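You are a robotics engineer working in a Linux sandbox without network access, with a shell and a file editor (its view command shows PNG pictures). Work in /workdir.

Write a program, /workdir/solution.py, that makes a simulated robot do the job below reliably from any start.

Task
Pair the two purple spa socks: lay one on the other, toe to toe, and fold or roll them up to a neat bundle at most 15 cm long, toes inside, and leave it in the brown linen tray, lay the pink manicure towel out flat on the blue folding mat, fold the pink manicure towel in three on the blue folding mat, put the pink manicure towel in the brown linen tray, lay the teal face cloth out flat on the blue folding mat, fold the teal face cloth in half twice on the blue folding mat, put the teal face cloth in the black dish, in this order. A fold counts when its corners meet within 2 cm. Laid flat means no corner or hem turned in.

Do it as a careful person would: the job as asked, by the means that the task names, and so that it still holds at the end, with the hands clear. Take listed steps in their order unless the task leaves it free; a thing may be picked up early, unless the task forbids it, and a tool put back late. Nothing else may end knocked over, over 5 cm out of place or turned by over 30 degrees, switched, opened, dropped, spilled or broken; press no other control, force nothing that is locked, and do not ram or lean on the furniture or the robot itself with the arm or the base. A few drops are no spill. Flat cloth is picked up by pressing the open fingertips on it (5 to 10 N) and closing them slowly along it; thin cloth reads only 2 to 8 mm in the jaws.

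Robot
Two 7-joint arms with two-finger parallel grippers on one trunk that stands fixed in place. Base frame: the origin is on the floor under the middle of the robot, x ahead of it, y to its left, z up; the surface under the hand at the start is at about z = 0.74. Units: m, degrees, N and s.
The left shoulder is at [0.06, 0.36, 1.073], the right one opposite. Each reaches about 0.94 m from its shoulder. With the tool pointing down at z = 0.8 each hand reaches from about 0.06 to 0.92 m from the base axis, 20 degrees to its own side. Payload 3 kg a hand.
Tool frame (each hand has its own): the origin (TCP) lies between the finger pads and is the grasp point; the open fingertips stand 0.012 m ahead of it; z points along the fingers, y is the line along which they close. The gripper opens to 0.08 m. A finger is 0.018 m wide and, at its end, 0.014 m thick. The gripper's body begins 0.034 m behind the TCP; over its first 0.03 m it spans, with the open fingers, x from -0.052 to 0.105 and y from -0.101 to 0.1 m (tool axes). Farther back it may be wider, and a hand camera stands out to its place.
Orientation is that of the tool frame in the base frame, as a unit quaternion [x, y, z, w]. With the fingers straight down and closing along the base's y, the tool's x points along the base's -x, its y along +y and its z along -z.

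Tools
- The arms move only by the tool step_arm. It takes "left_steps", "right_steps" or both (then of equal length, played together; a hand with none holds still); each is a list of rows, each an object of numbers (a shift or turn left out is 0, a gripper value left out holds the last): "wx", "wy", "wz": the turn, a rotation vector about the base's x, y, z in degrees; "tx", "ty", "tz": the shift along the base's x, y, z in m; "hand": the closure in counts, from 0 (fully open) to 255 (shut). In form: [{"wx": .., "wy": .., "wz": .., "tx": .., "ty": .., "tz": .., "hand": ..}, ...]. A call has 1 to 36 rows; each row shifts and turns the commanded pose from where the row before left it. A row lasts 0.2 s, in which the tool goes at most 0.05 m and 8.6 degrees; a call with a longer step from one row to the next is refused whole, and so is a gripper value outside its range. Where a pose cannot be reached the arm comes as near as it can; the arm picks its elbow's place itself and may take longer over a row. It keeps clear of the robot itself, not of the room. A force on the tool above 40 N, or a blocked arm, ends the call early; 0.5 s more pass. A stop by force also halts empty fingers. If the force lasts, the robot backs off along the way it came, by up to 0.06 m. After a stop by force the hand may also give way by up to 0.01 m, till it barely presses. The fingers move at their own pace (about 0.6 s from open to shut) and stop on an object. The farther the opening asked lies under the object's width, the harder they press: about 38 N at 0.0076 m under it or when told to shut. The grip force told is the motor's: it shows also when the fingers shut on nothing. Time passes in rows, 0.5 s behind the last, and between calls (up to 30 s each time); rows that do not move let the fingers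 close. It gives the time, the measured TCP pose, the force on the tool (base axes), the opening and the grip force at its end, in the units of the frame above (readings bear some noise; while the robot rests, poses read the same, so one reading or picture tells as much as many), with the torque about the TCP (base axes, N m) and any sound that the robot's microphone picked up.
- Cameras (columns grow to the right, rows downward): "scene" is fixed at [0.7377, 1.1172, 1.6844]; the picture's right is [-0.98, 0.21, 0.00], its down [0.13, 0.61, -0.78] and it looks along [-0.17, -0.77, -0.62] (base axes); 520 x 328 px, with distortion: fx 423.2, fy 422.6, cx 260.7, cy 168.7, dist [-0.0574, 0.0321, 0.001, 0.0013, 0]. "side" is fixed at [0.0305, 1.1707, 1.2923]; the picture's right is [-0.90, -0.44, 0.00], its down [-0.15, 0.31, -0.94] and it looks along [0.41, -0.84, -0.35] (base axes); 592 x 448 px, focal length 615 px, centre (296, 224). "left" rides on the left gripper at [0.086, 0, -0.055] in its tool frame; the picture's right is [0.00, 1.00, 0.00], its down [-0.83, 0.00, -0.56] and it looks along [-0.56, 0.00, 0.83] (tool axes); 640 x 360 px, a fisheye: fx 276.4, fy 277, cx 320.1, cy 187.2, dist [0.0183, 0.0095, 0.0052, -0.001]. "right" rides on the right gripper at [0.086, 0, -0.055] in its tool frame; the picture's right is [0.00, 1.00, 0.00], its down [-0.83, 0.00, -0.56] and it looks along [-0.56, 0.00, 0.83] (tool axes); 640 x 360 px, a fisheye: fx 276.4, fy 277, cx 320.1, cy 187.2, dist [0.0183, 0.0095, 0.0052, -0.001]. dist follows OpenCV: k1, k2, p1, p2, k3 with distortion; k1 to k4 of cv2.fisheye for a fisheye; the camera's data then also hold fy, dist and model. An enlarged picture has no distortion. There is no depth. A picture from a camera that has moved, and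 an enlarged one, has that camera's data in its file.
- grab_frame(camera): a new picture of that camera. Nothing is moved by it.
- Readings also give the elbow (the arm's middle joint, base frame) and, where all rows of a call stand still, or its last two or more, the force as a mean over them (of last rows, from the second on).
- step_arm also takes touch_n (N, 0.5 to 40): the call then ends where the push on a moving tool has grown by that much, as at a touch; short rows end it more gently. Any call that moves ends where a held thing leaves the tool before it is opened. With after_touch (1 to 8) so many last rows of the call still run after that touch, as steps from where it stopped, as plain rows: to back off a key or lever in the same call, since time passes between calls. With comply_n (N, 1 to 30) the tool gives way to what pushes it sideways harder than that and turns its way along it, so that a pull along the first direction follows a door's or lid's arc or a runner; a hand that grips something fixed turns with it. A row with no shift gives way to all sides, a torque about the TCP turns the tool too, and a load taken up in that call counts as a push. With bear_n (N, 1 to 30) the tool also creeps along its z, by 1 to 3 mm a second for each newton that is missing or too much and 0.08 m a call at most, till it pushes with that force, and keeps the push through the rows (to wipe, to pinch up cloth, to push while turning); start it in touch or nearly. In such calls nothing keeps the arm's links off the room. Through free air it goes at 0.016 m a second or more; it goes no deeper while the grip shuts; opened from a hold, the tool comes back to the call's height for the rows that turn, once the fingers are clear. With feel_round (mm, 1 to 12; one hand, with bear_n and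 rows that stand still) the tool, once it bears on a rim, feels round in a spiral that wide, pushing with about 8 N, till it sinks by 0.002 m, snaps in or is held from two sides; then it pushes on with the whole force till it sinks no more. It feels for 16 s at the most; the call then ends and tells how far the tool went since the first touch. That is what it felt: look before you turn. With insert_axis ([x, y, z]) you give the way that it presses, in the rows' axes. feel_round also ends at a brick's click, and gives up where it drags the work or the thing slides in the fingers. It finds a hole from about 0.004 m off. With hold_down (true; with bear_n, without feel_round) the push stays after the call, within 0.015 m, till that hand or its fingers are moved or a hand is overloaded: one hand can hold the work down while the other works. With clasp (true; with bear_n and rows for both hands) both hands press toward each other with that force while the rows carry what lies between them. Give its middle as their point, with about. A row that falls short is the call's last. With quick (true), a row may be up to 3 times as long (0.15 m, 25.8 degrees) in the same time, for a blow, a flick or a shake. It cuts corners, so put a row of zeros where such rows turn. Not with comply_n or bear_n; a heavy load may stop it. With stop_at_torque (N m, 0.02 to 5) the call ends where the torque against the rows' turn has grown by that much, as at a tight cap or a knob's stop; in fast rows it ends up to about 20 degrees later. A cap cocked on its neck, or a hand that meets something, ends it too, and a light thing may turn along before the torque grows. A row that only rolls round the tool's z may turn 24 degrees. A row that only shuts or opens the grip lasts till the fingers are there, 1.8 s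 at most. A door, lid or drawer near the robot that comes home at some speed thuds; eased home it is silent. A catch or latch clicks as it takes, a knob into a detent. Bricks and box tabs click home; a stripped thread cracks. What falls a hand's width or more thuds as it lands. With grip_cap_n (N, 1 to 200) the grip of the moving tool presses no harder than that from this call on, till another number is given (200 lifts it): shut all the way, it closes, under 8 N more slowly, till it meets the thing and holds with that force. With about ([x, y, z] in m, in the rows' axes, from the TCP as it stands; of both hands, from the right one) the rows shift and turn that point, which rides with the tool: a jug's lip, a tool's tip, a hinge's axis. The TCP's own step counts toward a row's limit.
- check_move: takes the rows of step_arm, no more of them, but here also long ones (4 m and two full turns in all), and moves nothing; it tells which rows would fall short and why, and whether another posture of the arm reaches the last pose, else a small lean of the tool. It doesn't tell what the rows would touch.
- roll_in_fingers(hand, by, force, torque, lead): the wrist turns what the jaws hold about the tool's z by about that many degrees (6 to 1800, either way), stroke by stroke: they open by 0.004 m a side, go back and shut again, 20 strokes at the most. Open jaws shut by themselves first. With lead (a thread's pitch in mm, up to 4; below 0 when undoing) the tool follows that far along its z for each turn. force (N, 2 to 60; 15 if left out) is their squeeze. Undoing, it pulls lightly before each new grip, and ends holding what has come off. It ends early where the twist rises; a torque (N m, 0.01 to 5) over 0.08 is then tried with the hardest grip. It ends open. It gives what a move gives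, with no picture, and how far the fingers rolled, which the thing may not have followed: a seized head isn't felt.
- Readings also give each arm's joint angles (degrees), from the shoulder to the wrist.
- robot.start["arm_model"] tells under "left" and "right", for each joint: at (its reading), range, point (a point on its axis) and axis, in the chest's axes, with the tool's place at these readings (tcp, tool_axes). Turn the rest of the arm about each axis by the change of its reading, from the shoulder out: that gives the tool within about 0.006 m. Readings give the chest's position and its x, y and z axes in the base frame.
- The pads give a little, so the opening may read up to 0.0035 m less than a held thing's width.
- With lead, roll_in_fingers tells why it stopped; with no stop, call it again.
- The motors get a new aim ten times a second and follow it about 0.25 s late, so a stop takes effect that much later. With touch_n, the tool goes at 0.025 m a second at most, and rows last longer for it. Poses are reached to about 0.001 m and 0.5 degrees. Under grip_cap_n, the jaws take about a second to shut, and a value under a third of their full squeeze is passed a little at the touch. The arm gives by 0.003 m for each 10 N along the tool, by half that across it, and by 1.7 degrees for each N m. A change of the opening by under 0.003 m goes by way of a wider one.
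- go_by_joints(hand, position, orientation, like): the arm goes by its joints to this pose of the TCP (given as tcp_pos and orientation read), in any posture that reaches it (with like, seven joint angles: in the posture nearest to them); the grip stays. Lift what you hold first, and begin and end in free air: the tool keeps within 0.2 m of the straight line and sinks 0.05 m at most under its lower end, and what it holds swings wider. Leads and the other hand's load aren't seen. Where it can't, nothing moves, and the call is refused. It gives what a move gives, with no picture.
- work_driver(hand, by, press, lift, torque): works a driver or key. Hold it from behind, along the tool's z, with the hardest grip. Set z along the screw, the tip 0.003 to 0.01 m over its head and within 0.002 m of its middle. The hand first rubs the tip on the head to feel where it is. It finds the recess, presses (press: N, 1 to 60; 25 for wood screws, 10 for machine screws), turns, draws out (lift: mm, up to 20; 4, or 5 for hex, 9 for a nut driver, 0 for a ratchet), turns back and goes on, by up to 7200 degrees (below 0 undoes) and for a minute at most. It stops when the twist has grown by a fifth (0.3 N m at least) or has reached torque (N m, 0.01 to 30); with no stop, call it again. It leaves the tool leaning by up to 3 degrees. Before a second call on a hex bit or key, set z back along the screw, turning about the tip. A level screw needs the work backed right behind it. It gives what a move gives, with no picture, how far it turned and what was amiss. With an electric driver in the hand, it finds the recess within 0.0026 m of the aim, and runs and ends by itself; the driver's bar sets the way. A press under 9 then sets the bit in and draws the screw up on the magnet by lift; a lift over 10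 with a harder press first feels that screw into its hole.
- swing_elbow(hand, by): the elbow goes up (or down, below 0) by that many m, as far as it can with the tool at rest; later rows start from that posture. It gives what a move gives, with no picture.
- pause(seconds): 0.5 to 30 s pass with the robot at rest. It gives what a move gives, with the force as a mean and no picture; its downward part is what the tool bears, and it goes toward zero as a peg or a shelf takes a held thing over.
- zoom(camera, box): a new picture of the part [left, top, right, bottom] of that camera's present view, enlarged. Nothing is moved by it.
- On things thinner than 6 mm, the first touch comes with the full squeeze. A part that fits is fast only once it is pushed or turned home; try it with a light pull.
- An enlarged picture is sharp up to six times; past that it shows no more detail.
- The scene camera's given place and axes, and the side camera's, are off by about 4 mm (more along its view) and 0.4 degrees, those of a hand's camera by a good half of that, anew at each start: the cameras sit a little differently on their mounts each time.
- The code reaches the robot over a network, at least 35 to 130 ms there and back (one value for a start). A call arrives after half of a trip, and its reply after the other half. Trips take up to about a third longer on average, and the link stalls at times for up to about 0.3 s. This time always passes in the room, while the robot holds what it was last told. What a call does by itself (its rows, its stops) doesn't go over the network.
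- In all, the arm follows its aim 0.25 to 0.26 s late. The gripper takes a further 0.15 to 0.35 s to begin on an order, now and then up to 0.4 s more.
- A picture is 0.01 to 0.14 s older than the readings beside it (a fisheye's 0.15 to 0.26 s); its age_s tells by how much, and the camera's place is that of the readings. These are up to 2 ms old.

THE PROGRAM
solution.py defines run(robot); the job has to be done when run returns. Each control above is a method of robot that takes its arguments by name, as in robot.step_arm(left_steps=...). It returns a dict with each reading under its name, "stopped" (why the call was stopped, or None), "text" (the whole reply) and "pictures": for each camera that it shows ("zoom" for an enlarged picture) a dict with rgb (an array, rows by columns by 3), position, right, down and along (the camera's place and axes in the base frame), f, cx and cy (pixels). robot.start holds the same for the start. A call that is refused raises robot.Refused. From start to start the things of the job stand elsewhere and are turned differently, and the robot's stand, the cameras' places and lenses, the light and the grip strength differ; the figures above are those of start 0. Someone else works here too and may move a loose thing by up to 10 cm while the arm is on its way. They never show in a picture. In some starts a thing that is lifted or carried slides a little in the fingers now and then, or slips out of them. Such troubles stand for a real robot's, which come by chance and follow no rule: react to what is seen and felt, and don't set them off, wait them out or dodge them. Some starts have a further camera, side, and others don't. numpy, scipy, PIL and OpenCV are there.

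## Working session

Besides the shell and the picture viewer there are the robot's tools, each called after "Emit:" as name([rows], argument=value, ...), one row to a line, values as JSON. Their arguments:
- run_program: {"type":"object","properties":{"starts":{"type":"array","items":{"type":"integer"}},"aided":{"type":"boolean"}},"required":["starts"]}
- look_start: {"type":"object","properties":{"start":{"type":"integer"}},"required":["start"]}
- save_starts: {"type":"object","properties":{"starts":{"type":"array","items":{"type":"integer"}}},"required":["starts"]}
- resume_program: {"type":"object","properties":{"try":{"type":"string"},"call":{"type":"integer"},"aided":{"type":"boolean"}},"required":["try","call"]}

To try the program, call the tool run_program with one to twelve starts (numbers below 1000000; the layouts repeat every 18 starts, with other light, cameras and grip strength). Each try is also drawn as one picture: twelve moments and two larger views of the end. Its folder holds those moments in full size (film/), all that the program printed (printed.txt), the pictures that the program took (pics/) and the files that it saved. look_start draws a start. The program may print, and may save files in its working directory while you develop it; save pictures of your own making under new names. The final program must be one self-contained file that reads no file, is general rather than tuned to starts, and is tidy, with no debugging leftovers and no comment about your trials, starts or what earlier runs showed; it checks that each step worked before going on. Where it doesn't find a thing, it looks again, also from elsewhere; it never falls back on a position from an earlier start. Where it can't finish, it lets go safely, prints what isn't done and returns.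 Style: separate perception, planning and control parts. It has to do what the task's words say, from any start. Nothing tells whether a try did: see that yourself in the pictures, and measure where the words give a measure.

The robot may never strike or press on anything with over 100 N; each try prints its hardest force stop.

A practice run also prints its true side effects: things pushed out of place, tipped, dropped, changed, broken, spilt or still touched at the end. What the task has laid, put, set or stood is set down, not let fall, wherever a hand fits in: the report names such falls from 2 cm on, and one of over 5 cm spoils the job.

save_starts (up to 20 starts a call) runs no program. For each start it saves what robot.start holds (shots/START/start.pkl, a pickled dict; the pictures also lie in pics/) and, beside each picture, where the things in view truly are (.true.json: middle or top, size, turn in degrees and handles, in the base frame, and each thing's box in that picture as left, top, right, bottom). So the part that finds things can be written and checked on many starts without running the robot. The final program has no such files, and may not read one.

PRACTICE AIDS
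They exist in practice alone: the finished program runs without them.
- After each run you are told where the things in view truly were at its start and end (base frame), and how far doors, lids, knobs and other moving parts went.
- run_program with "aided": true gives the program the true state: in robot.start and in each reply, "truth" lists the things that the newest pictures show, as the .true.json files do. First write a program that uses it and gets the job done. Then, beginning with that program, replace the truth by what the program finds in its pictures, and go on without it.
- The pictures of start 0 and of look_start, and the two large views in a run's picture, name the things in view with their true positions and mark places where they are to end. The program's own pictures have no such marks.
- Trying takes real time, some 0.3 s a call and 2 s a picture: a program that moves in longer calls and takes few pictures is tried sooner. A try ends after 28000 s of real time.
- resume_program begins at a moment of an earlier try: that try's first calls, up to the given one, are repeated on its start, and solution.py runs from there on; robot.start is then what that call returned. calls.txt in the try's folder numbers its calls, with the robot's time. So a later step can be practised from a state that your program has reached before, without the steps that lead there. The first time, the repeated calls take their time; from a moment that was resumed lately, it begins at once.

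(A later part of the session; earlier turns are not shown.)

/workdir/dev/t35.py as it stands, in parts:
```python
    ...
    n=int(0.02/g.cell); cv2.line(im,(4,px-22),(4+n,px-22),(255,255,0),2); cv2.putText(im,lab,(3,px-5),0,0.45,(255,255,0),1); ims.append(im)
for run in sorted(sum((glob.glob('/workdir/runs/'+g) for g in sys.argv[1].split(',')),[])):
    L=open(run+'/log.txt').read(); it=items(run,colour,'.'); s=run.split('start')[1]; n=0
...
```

View /workdir/v/a.png

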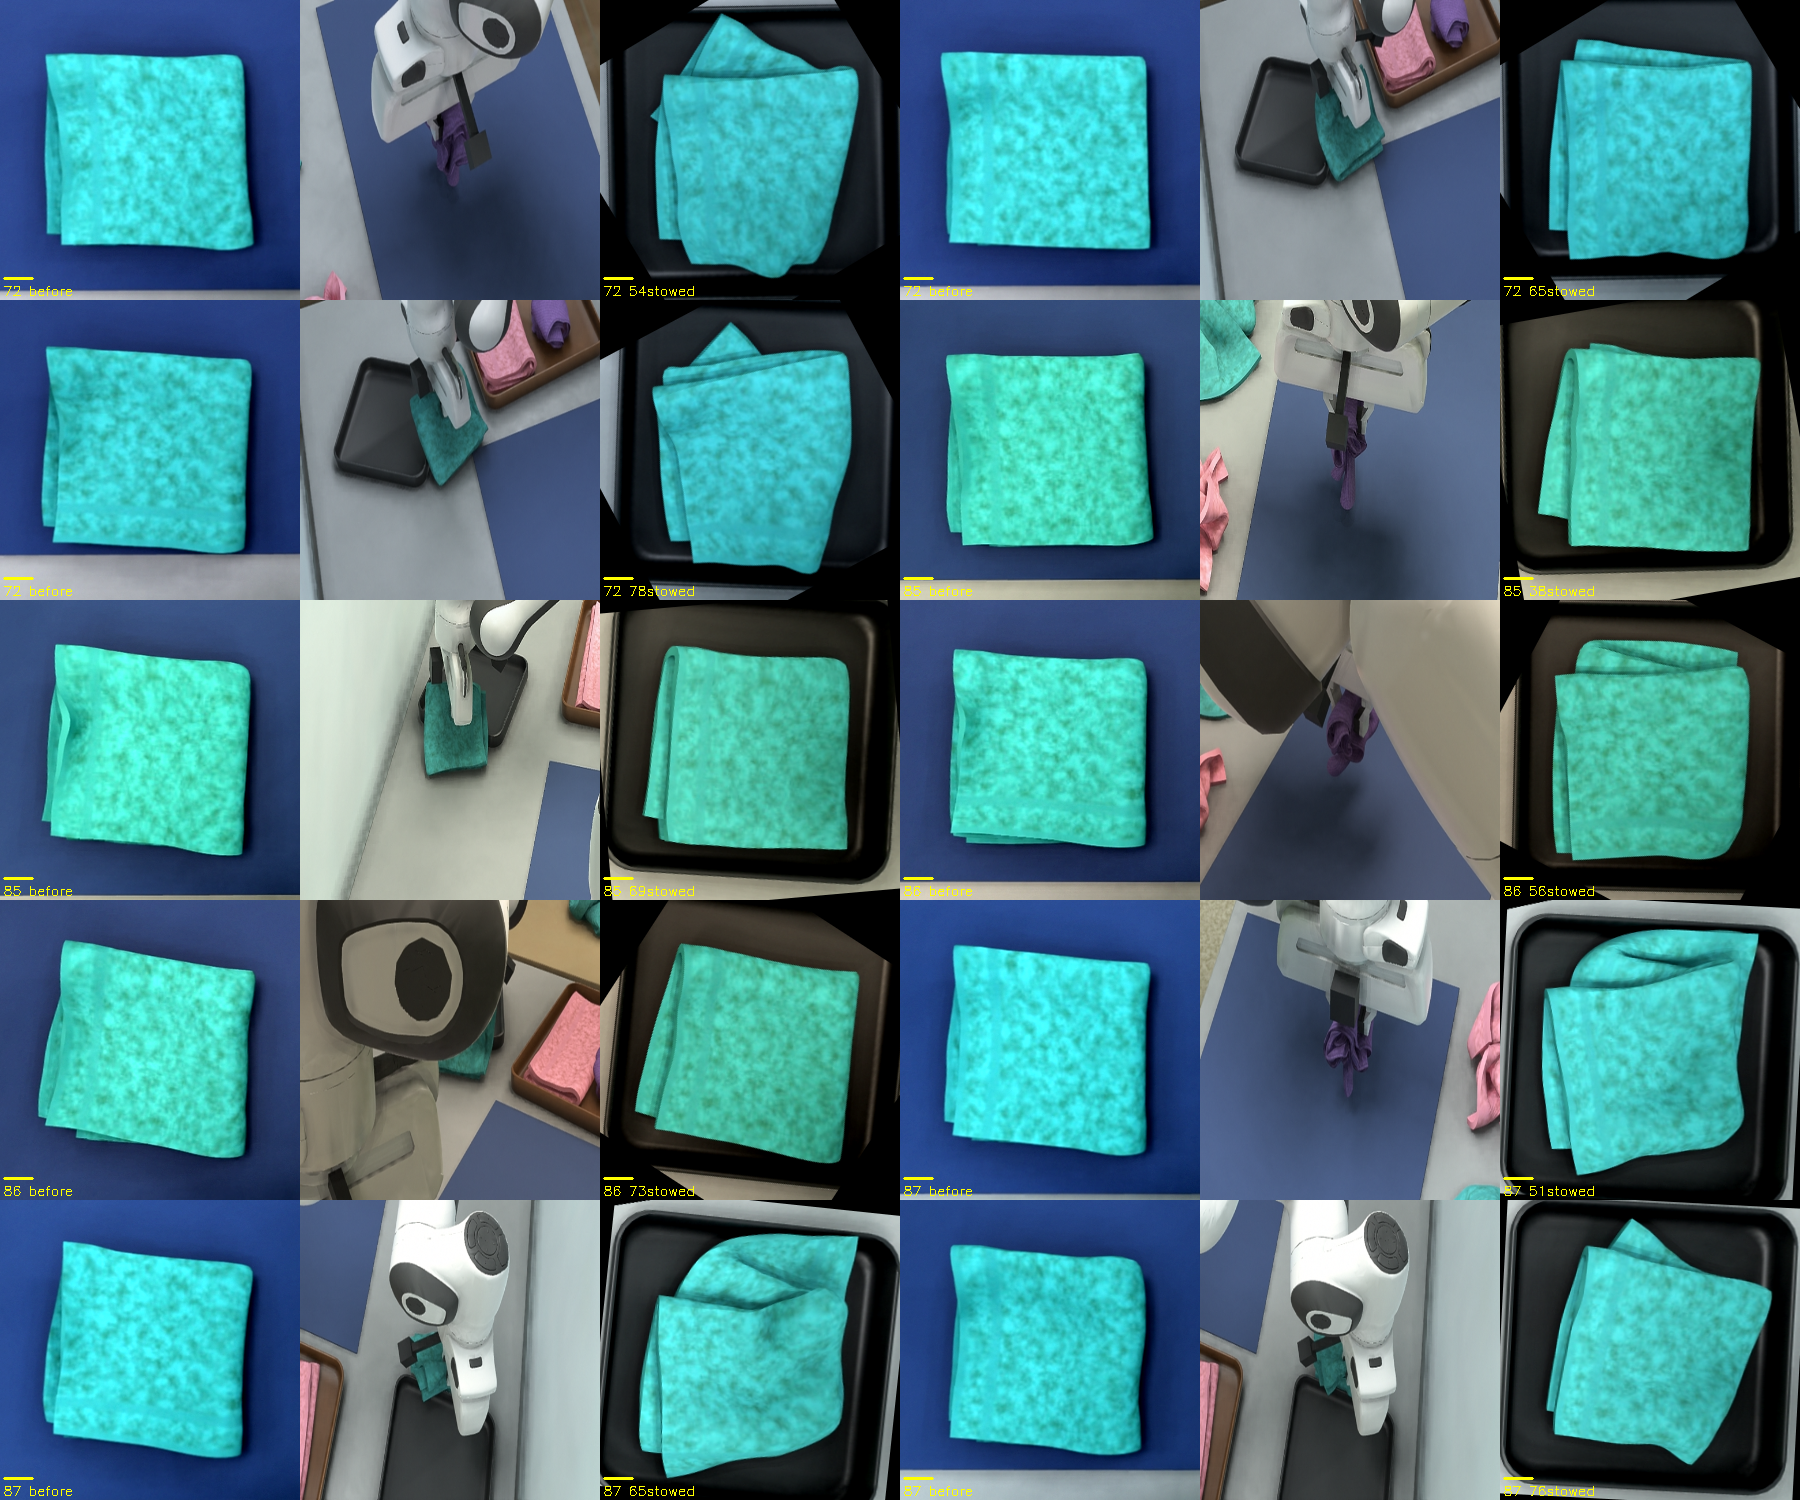

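```bash
cd /workdir/runs; python3 - <<'EOF'
import glob,re
for run in sorted(glob.glob('018_*')+glob.glob('019_*')):
    L=open(run+'/log.txt').read().split('\n')
    for i,l in enumerate(L):
        if 'teal_stowed' in l and 'pat' not in l:
            seg=L[max(0,i-14):i+8]
            p=[x for x in L[:i] if '] pinch' in x][-1]; r=[x for x in L[:i] if '] release' in x][-1]; s=[x for x in L[i:] if 'STOWED' in x][0]
            if run.startswith('018') and not re.search('VERDICT C',[x for x in L[i:] if 'VERDICT' in x][0]): continue
            print(run[2:].replace('_start','.'),p.split('pinch')[1].replace("{'right': ",''),r.split('release')[1],re.sub(r'top [\d. ]+','',s.split('STOWED')[1]).replace('.0,',',').replace('.0]',']'))
EOF
grep -A3 -B12 '^119[0-9]' 019_start72/trace.txt | cut -d' ' -f1,17-40 | head -40
```

```text
8.54  [ 0.5819 -0.051   0.7668] [ 0.5808 -0.0528  0.7631] 0.0121 42.4 9.6  [ 0.8168 -0.3806  0.7819] 0.4 0.0113  turn -31 [ 12. -15.  18.  -1.] stray 0.0130 [[-23, -22], [13, -42]] 
8.55  [ 0.5127 -0.093   0.7679] [ 0.5107 -0.0931  0.7607] 0.0133 36.1 12.8  [ 0.8005 -0.3479  0.7837] -0.3 0.0119  turn -38 [ 0. -3.  2. -4.] stray 0.0042 [[-7, 1], [-2, -0]] 
8.56  [ 0.5855 -0.0733  0.769 ] [ 0.5827 -0.0743  0.7633] 0.012 39.3 14.2  [ 0.8148 -0.3788  0.7826] 0.8 0.0114  turn -87 [ 7.  1.  6. -5.] stray 0.0153 [[-17, 3], [-7, -8]] 
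8.58  [ 0.5037 -0.057   0.7672] [ 0.5017 -0.0584  0.761 ] 0.0137 36.7 12.6  [ 0.755  -0.3948  0.7841] 0.7 0.0115  turn -69 [ 4. -2.  1.  0.] stray 0.0110 [[-19, -1], [-5, -5]] 
8.59  [ 0.5066 -0.0658  0.7668] [ 0.5045 -0.0667  0.7612] 0.0137 31.5 10.8  [ 0.7435 -0.4374  0.7836] -0.4 0.0115  turn -112 [-0.  3.  4.  3.] stray 0.0051 [[-10, -1], [-0, -4]] 
8.61  [ 0.5842 -0.0684  0.7655] [ 0.5826 -0.0677  0.7652] 0.0146 28.6 6.9  [ 0.796  -0.3658  0.7832] 0.4 0.0105  turn -107 [-10.  -5.  37. -17.] stray 0.0128 [[-16, 2], [15, -39]] 
8.63  [ 0.5153 -0.0633  0.7678] [ 0.5122 -0.0634  0.7615] 0.0116 34.2 13.2  [ 0.7313 -0.4221  0.7852] 1.1 0.0104  turn -77 [ 3. -7.  8. -1.] stray 0.0100 [[-19, -0], [-3, -13]] 
8.64  [ 0.5313 -0.0665  0.7667] [ 0.5299 -0.0662  0.7611] 0.0116 20.8 11.8  [ 0.7207 -0.2891  0.784 ] -0.4 0.0114  turn -81 [ 5. -5.  1.  5.] stray 0.0038 [[-15, 1], [-5, -1]] 
8.67  [ 0.5525 -0.0729  0.7679] [ 0.5507 -0.0744  0.7635] 0.0119 41.7 11.9  [ 0.8332 -0.4524  0.7834] 0.2 0.0109  turn -97 [  1. -17.  14.  -1.] stray 0.0064 [[-13, 2], [8, -16]] 
8.68  [ 0.5235 -0.0739  0.7674] [ 0.5217 -0.0731  0.7618] 0.0101 41.7 13.0  [ 0.7795 -0.4567  0.7874] -0.3 0.0097  turn -61 [-14.  22.  56. -35.] stray 0.0237 [[-5, 3], [25, -57]] 
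8.68  [ 0.5282 -0.058   0.7693] [ 0.5253 -0.0573  0.7618] 0.0118 43.4 12.7  [ 0.7817 -0.4581  0.7848] 0.0 0.0107  turn -69 [ -7.  43.  46. -38.] stray 0.0200 None 
8.69  [ 0.5624 -0.0694  0.7676] [ 0.5599 -0.0687  0.7621] 0.0128 28.4 9.5  [ 0.8338 -0.4451  0.7852] 0.6 0.0117  turn -93 [ 0. -0.  4. -9.] stray 0.0056 [[-12, -2], [-0, -4]] 
8.70  [ 0.5809 -0.0641  0.7675] [ 0.5789 -0.0654  0.7615] 0.0138 29.0 10.8  [ 0.7792 -0.3835  0.7824] 0.4 0.0125  turn -79 [  6. -10.  -0.   5.] stray 0.0042 [[-15, 0], [-3, -1]] 
9.72  (0.7659, 0.0108, 42.1, 8.0)}  [ 0.8191 -0.3814  0.7844] 0.3 0.0086  turn -31 [ 13.  -2.  33. -19.] stray 0.0148 [[-24, -17], [15, -54]] [31, 64]
9.72  (0.7655, 0.0153, 41.4, 6.5)}  [ 0.82   -0.3833  0.784 ] 0.4 0.01  turn -31 [ 4. -3. 17. -2.] stray 0.0124 [[-14, 0], [0, -24]] [26, 27]
9.72  (0.7641, 0.0163, 40.0, 7.1)}  [ 0.822  -0.3838  0.7839] -0.5 0.0102  turn -28 [ 22.  -3.  11. -23.] stray 0.0183 None None
9.73  (0.7671, 0.0142, 27.4, 10.2)}  [ 0.8043 -0.3453  0.7848] -0.5 0.0117  turn -42 [ 1. -4.  8.  7.] stray 0.0075 [[-10, 0], [-3, -3]] [15, 3]
9.77  (0.7639, 0.0147, 28.3, 8.2)}  [ 0.7458 -0.4383  0.7857] 0.8 0.0116  turn -105 [-0. -1.  0. -2.] stray 0.0109 [[-9, -2], [-3, -4]] [21, 3]
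9.80  (0.7667, 0.0132, 33.0, 9.7)}  [ 0.7648 -0.2793  0.784 ] 0.0 0.0117  turn -75 [ 3. -3. -1.  8.] stray 0.0033 [[-11, 1], [-7, -1]] [8, 7]
9.81  (0.7633, 0.0171, 24.9, 5.1)}  [ 0.7299 -0.4278  0.7838] 0.1 0.0111  turn -77 [ 5. -3. -2.  6.] stray 0.0114 [[-16, 1], [-7, -3]] [21, 3]
9.81  (0.7643, 0.0133, 26.9, 7.0)}  [ 0.7308 -0.4262  0.7838] 0.3 0.0118  turn -79 [ 1. -5. -4.  3.] stray 0.0033 [[-11, 2], [-7, 1]] [9, 5]
9.83  (0.7649, 0.0141, 28.1, 7.6)}  [ 0.7422 -0.3596  0.7843] 0.8 0.012  turn -86 [ -4. -12.   0.  -3.] stray 0.0077 [[-20, -2], [-2, -11]] [20, 19]
9.85  (0.768, 0.0121, 37.8, 9.7)}  [ 0.8383 -0.4572  0.7846] 0.5 0.0107  turn -100 [ 4. -0.  1.  2.] stray 0.0141 [[-19, -6], [-4, -5]] [30, 5]
9.85  (0.7645, 0.0118, 37.7, 7.4)}  [ 0.8391 -0.4588  0.7865] 0.7 0.0104  turn -95 [ 1. -7.  3. -2.] stray 0.0090 [[-8, -1], [-1, -4]] [23, 7]
9.86  (0.7653, 0.0098, 40.0, 8.6)}  [ 0.7792 -0.4653  0.783 ] 0.0 0.0091  turn -62 [16. -6. 21. -2.] stray 0.0107 [[-15, -0], [9, -26]] [14, 37]
9.86  (0.7678, 0.0122, 33.6, 11.7)}  [ 0.781  -0.4641  0.7852] 0.7 0.0113  turn -57 [ 2. -6. -6.  1.] stray 0.0061 [[-16, -4], [-1, 1]] [17, 4]
9.87  (0.7664, 0.0122, 33.1, 7.6)}  [ 0.8345 -0.4549  0.7837] 0.4 0.0106  turn -87 [19. 12. 25. -2.] stray 0.0143 [[-22, -4], [9, -35]] [25, 65]
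9.87  (0.7694, 0.0114, 35.4, 7.3)}  [ 0.8342 -0.458   0.7832] 1.0 0.0103  turn -84 [23. -1. 33. 11.] stray 0.0162 [[-22, -6], [11, -37]] [29, 70]
9.87  (0.7644, 0.0168, 34.5, 6.3)}  [ 0.8332 -0.458   0.7844] 0.8 0.0087  turn -87 [-13.  -0.  19. -15.] stray 0.0145 [[-8, -7], [16, -26]] [18, 46]
9.89  (0.7682, 0.0132, 24.2, 7.0)}  [ 0.7488 -0.4366  0.7854] -0.5 0.0129  turn -73 [16. 17. -3.  6.] stray 0.0113 [[-10, 1], [1, -8]] [20, 11]
1162.8 28] r [0.42, -0.46, 1.08, 30.02, 0.14, 0.08] lean 0.06 [5, -33, -19, 148, -11, 64, -36]
1165.5 30] r [0.42, -0.46, 1.08, 30.02, 0.14, 0.08] lean 0.06 [5, -33, -19, 148, -11, 64, -36]
1168.1 51] r [0.42, -0.46, 1.08, 30.02, 0.25, 0.05] lean 0.06 [5, -33, -19, 148, -11, 64, -36]
1169.3 52] r [0.42, -0.46, 1.08, 30.02, 0.14, 0.08] lean 0.06 [5, -33, -19, 148, -11, 64, -36]
1171.1 54] r [0.42, -0.46, 1.08, 30.02, 0.14, 0.08] lean 0.06 [5, -33, -19, 148, -11, 64, -36]
1173.5 21] r [0.42, -0.46, 1.08, 29.91, -0.11, 0.03] lean 0.06 [4, -33, -18, 148, -11, 64, -36]
1175.5 30] r [0.42, -0.46, 1.08, 29.91, -0.11, 0.03] lean 0.06 [4, -33, -18, 148, -11, 64, -36]
1179.5 -38] r [0.73, -0.37, 1.16, -0.01, -5.62, -0.11] lean 0.02 [8, 27, -12, 67, 5, 92, -3]
1183.0 -38] r [0.59, -0.07, 0.84, 91.54, 0.11, 8.11] lean 0.02 [21, 31, 8, 109, 0, 47, -63]
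1184.2 -38] r [0.59, -0.07, 0.78, 91.48, -0.22, 7.79] lean 0.02 [22, 38, 7, 108, -2, 41, -63]
1186.0 -38] r [0.58, -0.07, 0.76, 91.39, -0.15, 7.71] lean 0.02 [22, 40, 7, 108, -2, 39, -62]
1188.9 -38] r [0.57, -0.07, 0.76, 91.56, 0.03, 19.95] lean 0.03 [18, 43, 10, 102, 2, 54, -66]
1193.9 -38] r [0.69, -0.31, 0.81, 16.21, -0.08, 0.24] lean 0.03 [15, 37, -11, 107, 11, 37, -19]
1196.9 -38] r [0.82, -0.38, 0.78, 59.75, -0.16, -0.04] lean 0.00 [0, 60, -2, 67, 2, 53, -62]
1198.5 -38] r [0.84, -0.39, 0.79, 60.26, -0.24, 0.27] lean 0.01 [-1, 66, -2, 56, 2, 59, -63]
1199.5 -38] r [0.84, -0.4, 0.79, 60.1, -0.2, 0.11] lean 0.00 [-2, 67, -2, 53, 2, 60, -63]
1200.5 -38] r [0.84, -0.4, 0.84, 60.11, 0.69, -1.32] lean 0.00 [-2, 60, -2, 60, 2, 59, -63]
1203.6 -38] r [0.8, -0.47, 0.96, -0.11, -6.19, 0.11] lean 0.02 [-1, 49, -12, 61, 9, 77, -12]
1205.6 -38] r [0.8, -0.37, 0.96, -0.12, -6.07, -0.01] lean 0.02 [8, 46, -13, 66, 10, 75, -5]
```

```bash
cd /workdir/runs; for s in 78 83; do echo == $s; grep -v "TRUE\|dump\|by joints\|twisted\|elbow\|weave" 019_start$s/log.txt | awk '/pink_look/{exit} {print}' | sed -E 's/\|[0-9]+s//' | cut -c1-170 | head -${N:-75}; done
```

```text
== 78
[8] offset left -0.003785295117898926 [ 0.4305 -0.0315] 0.474 0.33599999999999997
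[13] pic 1 purple_pairing
[13] socks [(0.0286, 0.7496), (0.0286, 0.7498)] 2
[21] pinch {'left': (0.7542, 0.0035, 30.3, 4.6)}
[36] pic 2 purple_pairing
[36] socks [(0.0397, 0.7487)] 1
[36] loose 0.0107765
[44] pinch {'left': (0.7544, 0.003, 44.1, 5.5)}
[58] pic 3 purple_pairing
[58] socks [(0.0327, 0.7518)] 1
[58] loose 0.0010225
[69] pinch {'left': (0.7578, 0.0065, 5.0, 4.3)}
[80] pic 4 purple_half
[80] half 0.22145805770926832 0.11125959164088432
[90] pinch {'left': (0.7591, 0.0088, 40.7, 5.3)}
[100] pic 5 purple_bundle
[100] bundle 1 0.11792552421197221 0.11619008468704276 0.13433313011294187 0.7787087226510048 0.7842085358254611
[103] clearance -0.7071372360974999
[113] pinch {'left': (0.7637, 0.021, 42.9, 8.0)}
[117] pic 6 carried
[119] down 4.4 [0.4605 0.    ]
[132] pic 7 purple_moved
[132] bundle 1 0.13516898690750415 0.08943236282103631 0.1391733305465536 0.7913126396536827 0.7959015881761909
[135] clearance -0.362936480846083
[147] pinch {'right': (0.7681, 0.0187, 42.1, 7.9)}
[148] stopped: stopped in row 4 (right hand): the force on the tool passed its limit at 46 N (the readings are from after the stop); the commande
[160] pic 8 purple_moved
[160] bundle 1 0.11668343983482096 0.11643101007725402 0.13392402193006292 0.7839247393570841 0.7939292724691331
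[165] clearance -0.3657259682641606
[177] pinch {'right': (0.7632, 0.018, 42.0, 7.7)}
[178] stopped: stopped in row 3 (right hand): the force on the tool passed its limit at 51 N (the readings are from after the stop); the commande
[190] pic 9 purple_moved
[190] bundle 1 0.11503439952220772 0.09815019535706845 0.11735559906380837 0.7847229576706887 0.8063722759246826
[195] clearance -0.37659035495638393
[208] stopped: stopped in row 10 (right hand): the force on the tool passed its limit at 41 N (the readings are from after the stop); the command
[209] pinch {'right': (0.7638, 0.0149, 40.1, 1.1)}
[210] stopped: stopped in row 4 (right hand): the force on the tool passed its limit at 54 N (the readings are from after the stop); the commande
[222] pic 10 purple_moved
[222] bundle 1 0.11325061929443062 0.0967037230848788 0.12091264805015081 0.7939218578897418 0.813394366529584
[228] clearance -0.3762284253105946
[241] pinch {'right': (0.7634, 0.0165, 42.7, 8.8)}
[242] stopped: stopped in row 3 (right hand): the force on the tool passed its limit at 48 N (the readings are from after the stop); the commande
[253] pic 11 purple_moved
[253] bundle 1 0.1149237810890797 0.10271766244447848 0.1253810901458728 0.7838942088037729 0.8099731752565131
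[259] clearance -0.3897590214152177
[270] stopped: stopped in row 10 (right hand): the force on the tool passed its limit at 40 N (the readings are from after the stop); the command
[271] pinch {'right': (0.7639, 0.0162, 29.7, 1.7)}
[273] stopped: stopped in row 4 (right hand): the force on the tool passed its limit at 45 N (the readings are from after the stop); the commande
[285] pic 12 purple_moved
[285] bundle 1 0.129461492685172 0.12138464120718154 0.1383870055012203 0.7806335826814175 0.8027026711374522
[293] pic 13 purple_pairing
[293] socks [(0.0112, 0.7827)] 0
[293] loose None
[293] lay out [0.5484 0.094 ] [0.0509 0.9987] [0.3505 0.3285] [-1. -0.] 92.91588364855176
[308] pinch {'left': (0.7692, 0.0059, 27.6, 6.8)}
[310] stopped: stopped in row 7 (left hand): the held thing left the tool; the commanded pose is now the measured one
[323] pic 14 purple_pairing
[323] socks [(0.0183, 0.7699)] 0
[323] loose None
[323] lay out [0.6287 0.0438] [0.9761 0.2172] [0.3505 0.3285] [-1. -0.] 167.45344007724174
[337] pinch {'left': (0.7678, 0.0083, 5.2, 6.6)}
[359] pic 15 purple_pairing
[359] socks [(0.0138, 0.7605), (0.0133, 0.756)] 0
[359] loose None
[359] lay out [0.4601 0.4002] [0.8502 0.5265] [0.3505 0.4785] [-1. -0.] 148.22801316282525
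[367] pinch {'left': (0.7543, 0.0038, 43.8, 5.3)}
[389] pic 16 purple_pairing
[389] socks [(0.0248, 0.7443), (0.014, 0.76)] 1
[389] loose 0.0139555
[389] lay out [ 0.5642 -0.0513] [ 0.5236 -0.852 ] [0.6129 0.4043] [0.9716 0.2367] 93.71498157066736
[402] pinch {'left': (0.7616, 0.003, 34.0, 6.7)}
[403] stopped: stopped in row 5 (left hand): the force on the tool passed its limit at 42 N (the readings are from after the stop); the commanded
[419] pic 17 purple_pairing
[419] socks [(0.0248, 0.7441), (0.0138, 0.7612)] 1
[419] loose 0.0138035
== 83
[8] offset left -0.001823229606837995 [ 0.426 -0.033] 0.4710000000000001 0.33299999999999996
[14] pic 1 purple_pairing
[14] socks [(0.0286, 0.7447), (0.0284, 0.7439)] 2
[21] pinch {'left': (0.7541, 0.0041, 20.1, 7.5)}
[35] pic 2 purple_pairing
[35] socks [(0.0372, 0.7485)] 1
[35] loose 0.0088605
[45] pinch {'left': (0.755, 0.0034, 28.9, 13.4)}
[60] pic 3 purple_pairing
[60] socks [(0.0291, 0.7537)] 1
[60] loose None
[70] pinch {'left': (0.7577, 0.005, 19.1, 6.0)}
[80] pic 4 purple_half
[80] half 0.226397081771318 0.10080978628280962
[91] pinch {'left': (0.7592, 0.0105, 29.2, 7.1)}
[101] pic 5 purple_bundle
[101] bundle 1 0.12230990707208671 0.1017494722986062 0.1344573419614388 0.7766663052737713 0.7884318365186453
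[104] clearance -0.7137346488102606
[113] pinch {'left': (0.764, 0.0206, 28.9, 6.8)}
[117] pic 6 carried
[119] down 5.0 [0.456 0.   ]
[127] pic 7 purple_moved
[127] bundle 1 0.11003900107495682 0.10955737728355801 0.12929818000593665 0.7903879556357861 0.7943273363128305
[130] clearance -0.3555408747847009
[142] pinch {'right': (0.7705, 0.0188, 26.2, 7.5)}
[146] pic 8 carried
[146] displacement brown [ 0.    -0.006] misfit 28.0 of 29.4, found 452.3
[148] down 10.7 [ 0.345  -0.3855]
[158] cut off
[162] pic 9 purple_moved
[162] bundle 1 0.15199755072026155 0.10708766010795744 0.1689168048056611 0.7691521023511887 0.7917584428280592
[168] pic 10 purple_pairing
[168] socks [(0.0126, 0.7682)] 0
[168] loose None
[168] lay out [ 0.4033 -0.3578] [0.8672 0.498 ] [0.426 0.117] [0. 1.] 60.13410100160273
[179] pinch {'right': (0.7698, 0.007, 21.7, 7.7)}
[203] pic 11 purple_pairing
[203] socks [(0.0205, 0.7617)] 0
[203] loose None
[203] lay out [ 0.4002 -0.1183] [ 0.0766 -0.9971] [0.346 0.327] [-1. -0.] -94.39096583373524
[211] pinch {'left': (0.7589, 0.004, 23.4, 5.6)}
[235] pic 12 purple_pairing
[235] socks [(0.0229, 0.7468), (0.0141, 0.7561)] 1
[235] loose 0.0140615
[235] lay out [ 0.4483 -0.0919] [ 0.259  -0.9659] [0.3319 0.4612] [-0.9939 -0.1102] -119.19967831570793
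[244] pinch {'left': (0.7589, 0.0042, 29.1, 6.0)}
[266] pic 13 purple_pairing
[266] socks [(0.023, 0.7444), (0.0144, 0.7508)] 1
[266] loose 0.0144265
[266] lay out [0.2829 0.4763] [-0.9753  0.2209] [0.3319 0.4612] [-0.9939 -0.1102] -1.4236052241823811
[276] pinch {'left': (0.758, 0.005, 20.5, 8.4)}
[300] pic 14 purple_pairing
[300] socks [(0.023, 0.7453), (0.0137, 0.751)] 1
[300] loose 0.013689499999999999
[300] lay out [0.2836 0.4731] [-0.9975  0.0703] [0.3319 0.4612] [-0.9939 -0.1102] -10.157048856756946
[311] pinch {'left': (0.758, 0.0057, 26.6, 7.5)}
[330] pic 15 purple_pairing
[330] socks [(0.023, 0.7469), (0.0139, 0.7524)] 1
[330] loose 0.013869999999999999
[330] lay out [0.2698 0.4683] [-1.     -0.0054] [0.3319 0.4612] [-0.9939 -0.1102] -14.49298258709835
[345] pinch {'left': (0.7577, 0.0083, 4.8, 7.6)}
[365] pic 16 purple_pairing
[365] socks [(0.023, 0.7464), (0.0136, 0.7515)] 1
[365] loose 0.0135535
[365] lay out [0.2797 0.476 ] [-0.9957  0.0922] [0.3319 0.4612] [-0.9939 -0.1102] -8.89341992426557
[379] pinch {'left': (0.7581, 0.0061, 24.9, 3.8)}
[403] pic 17 purple_pairing
[403] socks [(0.023, 0.745), (0.0138, 0.7506)] 1
[403] loose 0.0138445
[403] lay out [0.2682 0.4721] [-0.9997  0.0227] [0.3319 0.4612] [-0.9939 -0.1102] -12.886429687113194
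[415] pinch {'left': (0.7581, 0.0061, 24.8, 5.7)}
[435] pic 18 purple_pairing
[435] socks [(0.023, 0.7454), (0.014, 0.7516)] 1
[435] loose 0.0140405
[435] lay out [0.2787 0.468 ] [-0.9946 -0.1038] [0.3319 0.4612] [-0.9939 -0.1102] -20.146436569221702
```

```bash
cd /workdir/dev; cat > mont2.py <<'EOF'
import sys,glob,re,cv2,numpy as np
px,C=int(sys.argv[3]),int(sys.argv[4]); ims=[]; lim=int(sys.argv[5]) if len(sys.argv)>5 else 999
for run in sorted(sum((glob.glob('/workdir/runs/'+g) for g in sys.argv[1].split(',')),[])):
    fs=[f for f in sorted(glob.glob(run+'/m*.png')) if re.search(sys.argv[2],f.split('/')[-1])][:lim]
    for f in fs:
        im=cv2.imread(f); s=px/max(im.shape[:2]); im=cv2.resize(im,None,fx=s,fy=s,interpolation=cv2.INTER_AREA); o=np.zeros((px,px,3),np.uint8); o[:im.shape[0],:im.shape[1]]=im[:px,:px]
        cv2.putText(o,run.split('start')[1]+' '+re.sub('pink_|teal_|purple_','',f.split('/')[-1][1:-4]),(3,px-5),0,0.45,(0,255,255),1); ims.append(o)
ims+=[ims[0]*0]*(-len(ims)%C); cv2.imwrite('/workdir/v/a.png',np.vstack([np.hstack(ims[i:i+C]) for i in range(0,len(ims),C)]))
EOF
python3 mont2.py 019_start78,019_start83 'purple|carried' 240 8 24
```

```text
(no output)
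```

View /workdir/v/a.png

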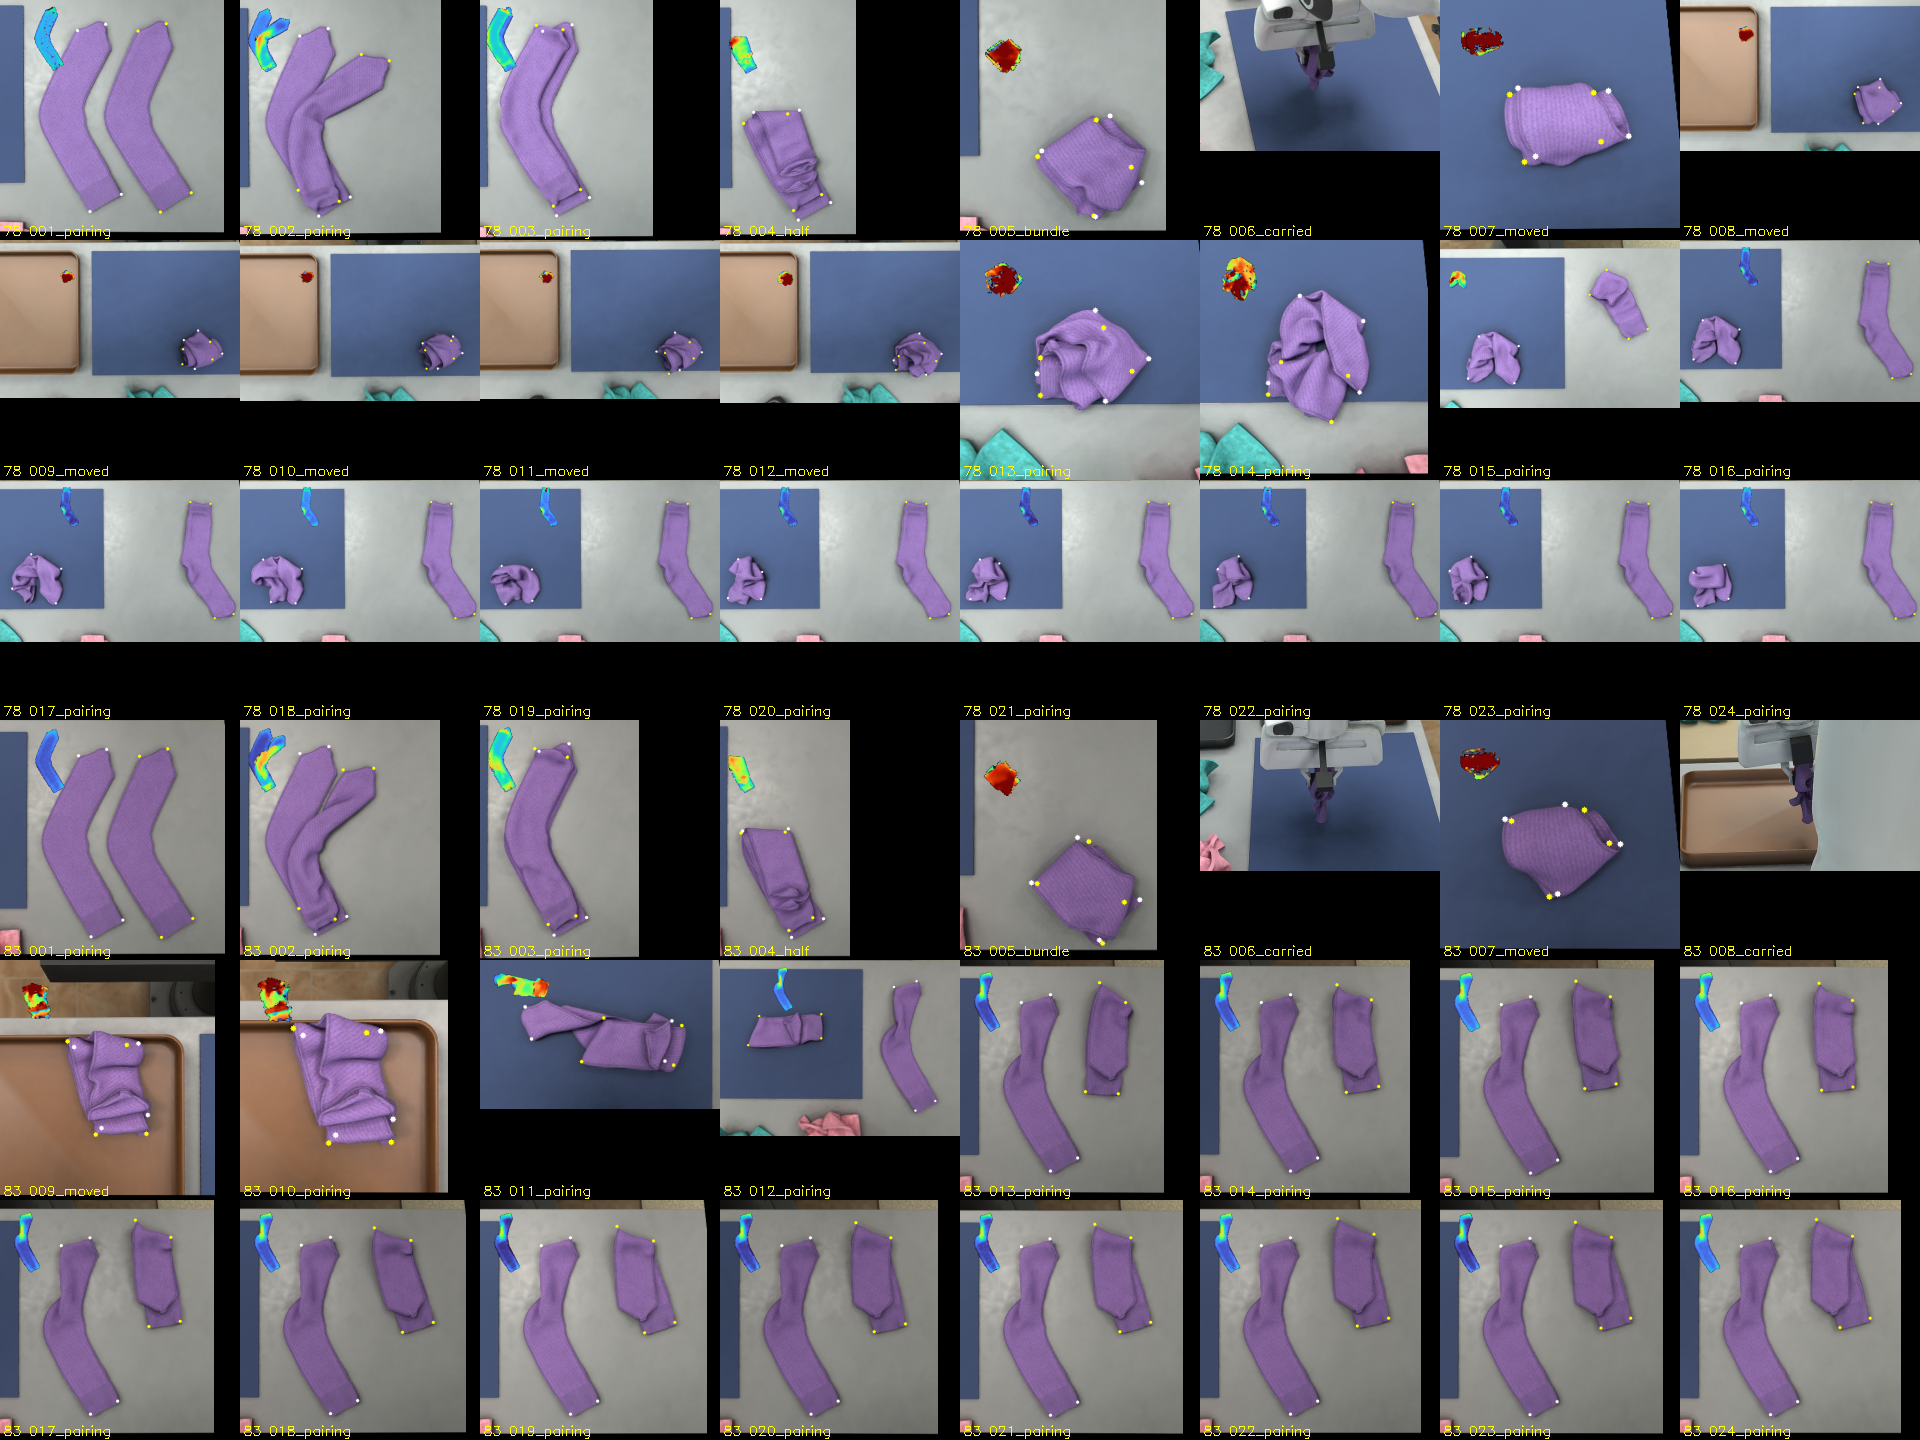

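```bash
cd /workdir/dev; python3 mont2.py 019_start75 'pink' 240 8 48; grep -E "laying|no option|stopped|out of|flat\?" ../runs/019_start75/log.txt | sed -E 's/\|[0-9]+s//; s/stray.*base [0-9.]+//' | cut -c1-110 | head -80
```

```text
[182] flat? 0.246 [0.171 0.22  0.171 0.22 ]  [33, 92, 5, 11, 29, 17, 1, 0, 3]
[212] flat? 0.053 [0.189 0.092 0.189 0.092]  [0, 0, 0, 0, 7]
[241] flat? 0.274 [0.304 0.195 0.304 0.195]  [0, 0, 0, 25, 1, 91, 0, 0, 5, 0]
[241] no option [array([ 0.4005, -0.0455]), array([ 0.521 , -0.0415])]
[270] flat? 0.552 [0.102 0.363 0.191 0.408]  [0, 50, 1, 3, 15, 2, 0, 0, 0, 5]
[288] laying 0.212 -97 [-0.  1.]
[321] flat? 0.172 [0.238 0.11  0.215 0.038]  [0, 0, 0, 0, 0, 0, 4, 0, 0, 0, 0, 0, 0, 95, 2, 0, 0, 2]
[350] flat? 0.597 [0.203 0.405 0.138 0.335]  [72, 14, 24, 5, 1]
[367] laying 0.239 -90 [ 0. -1.]
[392] flat? 0.602 [0.259 0.265 0.272 0.211]  [54, 96, 86, 31, 5]
[408] laying 0.235 -90 [-0.  1.]
[437] flat? 0.300 [0.156 0.282 0.125 0.247]  [89, 40, 30, 47, 31, 0, 1]
[462] flat? 0.204 [0.1   0.199 0.086 0.275]  [0, 0, 0, 0, 0, 0, 0, 7, 28, 19, 5]
[486] laying 0.26 -106 [1. 0.]
[506] flat? 0.210 [0.354 0.108 0.26  0.053]  [0, 0, 0, 0, 0, 0, 0, 0, 1, 0, 0, 2, 0, 4, 8, 1, 0, 7, 0, 34, 9, 
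[532] flat? 0.062 [0.104 0.231 0.104 0.231]  [0, 0, 0, 0, 0, 5, 29, 0, 1, 0, 0, 0]
[562] flat? 0.148 [0.337 0.071 0.416 0.118]  [0, 0, 0, 0, 0, 13, 7, 0, 0, 0, 25, 3, 0, 0, 64, 0, 0, 0]
[578] laying 0.362 -90 [1. 0.]
[593] flat? 0.498 [0.171 0.359 0.09  0.432]  [0, 0, 0, 0, 0, 0, 7, 0, 2, 11, 9, 0, 1, 92, 33, 0, 3, 90, 2, 8, 
[609] laying 0.319 -90 [-1. -0.]
[625] flat? 0.321 [0.118 0.335 0.049 0.339]  [0, 0, 0, 0, 0, 0, 0, 0, 0, 0, 0, 14, 0, 0, 6, 0, 16, 10, 0, 85, 
[640] laying 0.363 -90 [1. 0.]
[656] flat? 0.198 [0.305 0.101 0.371 0.134]  [0, 0, 0, 0, 0, 0, 0, 0, 0, 5, 2, 0, 0, 0, 0, 0, 79, 0]
[689] flat? 0.234 [0.359 0.184 0.33  0.1  ]  [0, 0, 0, 0, 0, 0, 0, 1, 20, 2, 1, 0, 0, 0, 11, 2, 45, 0, 6, 0, 0
[705] laying 0.211 -90 [ 0. -1.]
[730] flat? 0.097 [0.049 0.253 0.039 0.255]  [0, 0, 0, 0, 10, 0, 2, 0, 90, 0]
[770] flat? 0.398 [0.105 0.304 0.123 0.376]  [0, 0, 0, 0, 0, 0, 0, 0, 0, 0, 0, 0, 0, 0, 0, 0, 0, 0, 1, 0, 0, 4
[780] stopped: stopped in row 6 (right hand): the arm was blocked (forearm on the other arm); the commanded po
[789] flat? 0.257 [0.078 0.28  0.182 0.407]  [0, 0, 0, 0, 0, 0, 0, 0, 0, 1, 1, 0, 1, 0, 0, 1, 0, 0, 7, 0, 1, 8
[824] flat? 0.274 [0.157 0.264 0.088 0.434]  [0, 0, 0, 0, 0, 1, 0, 0, 0, 0, 0, 0, 5, 1, 3, 0, 2, 0, 8, 8]
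[843] laying 0.362 -90 [1. 0.]
[858] flat? 0.170 [0.15  0.377 0.15  0.377]  [0, 0, 0, 0, 1, 4, 0, 6, 0, 21, 2, 0, 7]
[911] flat? 0.140 [0.241 0.123 0.386 0.1  ]  [0, 0, 0, 0, 0, 0, 0, 0, 0, 0, 0, 14, 0, 0, 0, 0, 0, 1, 0, 0, 0, 
[944] flat? 0.265 [0.067 0.324 0.11  0.38 ]  [0, 0, 0, 0, 0, 0, 4, 0, 0, 0, 74, 2, 0, 0, 0, 0, 0, 0, 28, 0, 0,
[961] laying 0.244 -90 [ 0. -1.]
[994] flat? 0.438 [0.203 0.309 0.138 0.211]  [0, 0, 0, 0, 0, 0, 0, 0, 0, 1, 0, 5, 0, 1, 0, 0, 0, 0, 4, 84, 0, 
[1024] flat? 0.251 [0.12  0.422 0.029 0.392]  [0, 0, 0, 0, 0, 0, 0, 1, 0, 0, 0, 1, 10, 21, 0, 0, 77, 29, 2, 4,
[1039] laying 0.306 -90 [1. 0.]
[1054] flat? 0.399 [0.379 0.214 0.445 0.047]  [0, 0, 0, 0, 0, 0, 0, 1, 3, 44, 11, 3, 0, 0, 30, 6, 1, 0, 32, 1,
[1099] flat? 0.691 [0.2   0.393 0.19  0.36 ]  [0, 0, 0, 7, 0, 10, 93, 1, 0, 0, 13, 13, 0, 3]
[1116] laying 0.347 -90 [-1. -0.]
[1132] flat? 0.070 [0.114 0.112 0.12  0.112]  [0, 0, 0, 1, 96, 65, 0, 0, 0, 0]
[1161] flat? 0.153 [0.115 0.142 0.15  0.1  ]  [0, 0, 1, 0, 0, 5, 0, 0, 28, 84, 0, 7]
[1173] stopped: stopped in row 10 (left hand): the held thing left the tool; the commanded pose is now the mea
[1180] flat? 0.252 [0.139 0.167 0.167 0.176]  [0, 0, 0, 0, 0, 0, 0, 0, 0, 5, 0, 9, 73, 0, 0, 0, 10, 9, 0, 0, 0
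[1205] laying 0.34 -90 [1. 0.]
[1226] flat? 0.259 [0.362 0.11  0.381 0.002]  [0, 0, 0, 0, 0, 0, 0, 0, 0, 0, 0, 1, 0, 7, 0, 22, 0, 1, 24, 0, 0
[1251] flat? 0.325 [0.196 0.16  0.168 0.167]  [0, 5, 0, 0, 76, 0, 22, 8, 0]
[1285] flat? 0.206 [0.413 0.05  0.25  0.176]  [0, 0, 0, 0, 0, 0, 0, 0, 0, 7, 2, 1, 1, 0, 0, 0, 0, 0, 0, 0, 0, 
[1327] flat? 0.351 [0.338 0.136 0.424 0.074]  [0, 0, 0, 0, 0, 0, 0, 0, 0, 0, 1, 0, 0, 1, 27, 12, 30, 0, 14, 70
[1346] laying 0.259 -90 [ 0. -1.]
[1396] flat? 0.435 [0.189 0.436 0.079 0.321]  [88, 33, 48, 42, 14]
[1396] no option [array([ 0.2654, -0.2729]), array([ 0.57  , -0.2632])]
[1430] flat? 0.146 [0.136 0.417 0.136 0.417]  [0, 0, 0, 0, 1, 0, 0, 0, 0, 0, 27, 0, 0, 0, 0, 0, 11, 92, 1, 0, 
[1450] flat? 0.381 [0.079 0.366 0.138 0.395]  [0, 0, 0, 0, 10, 0, 2, 0, 0, 2, 0, 0, 0, 7, 0, 62, 91, 24, 10, 0
[1486] flat? 0.251 [0.362 0.116 0.299 0.058]  [1, 5, 0, 2, 12, 87, 17, 25, 9]
[1505] laying 0.302 -90 [1. 0.]
[1521] flat? 0.476 [0.375 0.129 0.199 0.257]  [0, 17, 96, 0, 29, 31]
[1552] flat? 0.314 [0.316 0.13  0.379 0.069]  [0, 0, 0, 0, 0, 0, 0, 0, 4, 0, 6, 0, 3, 1, 0, 8, 0, 7]
```

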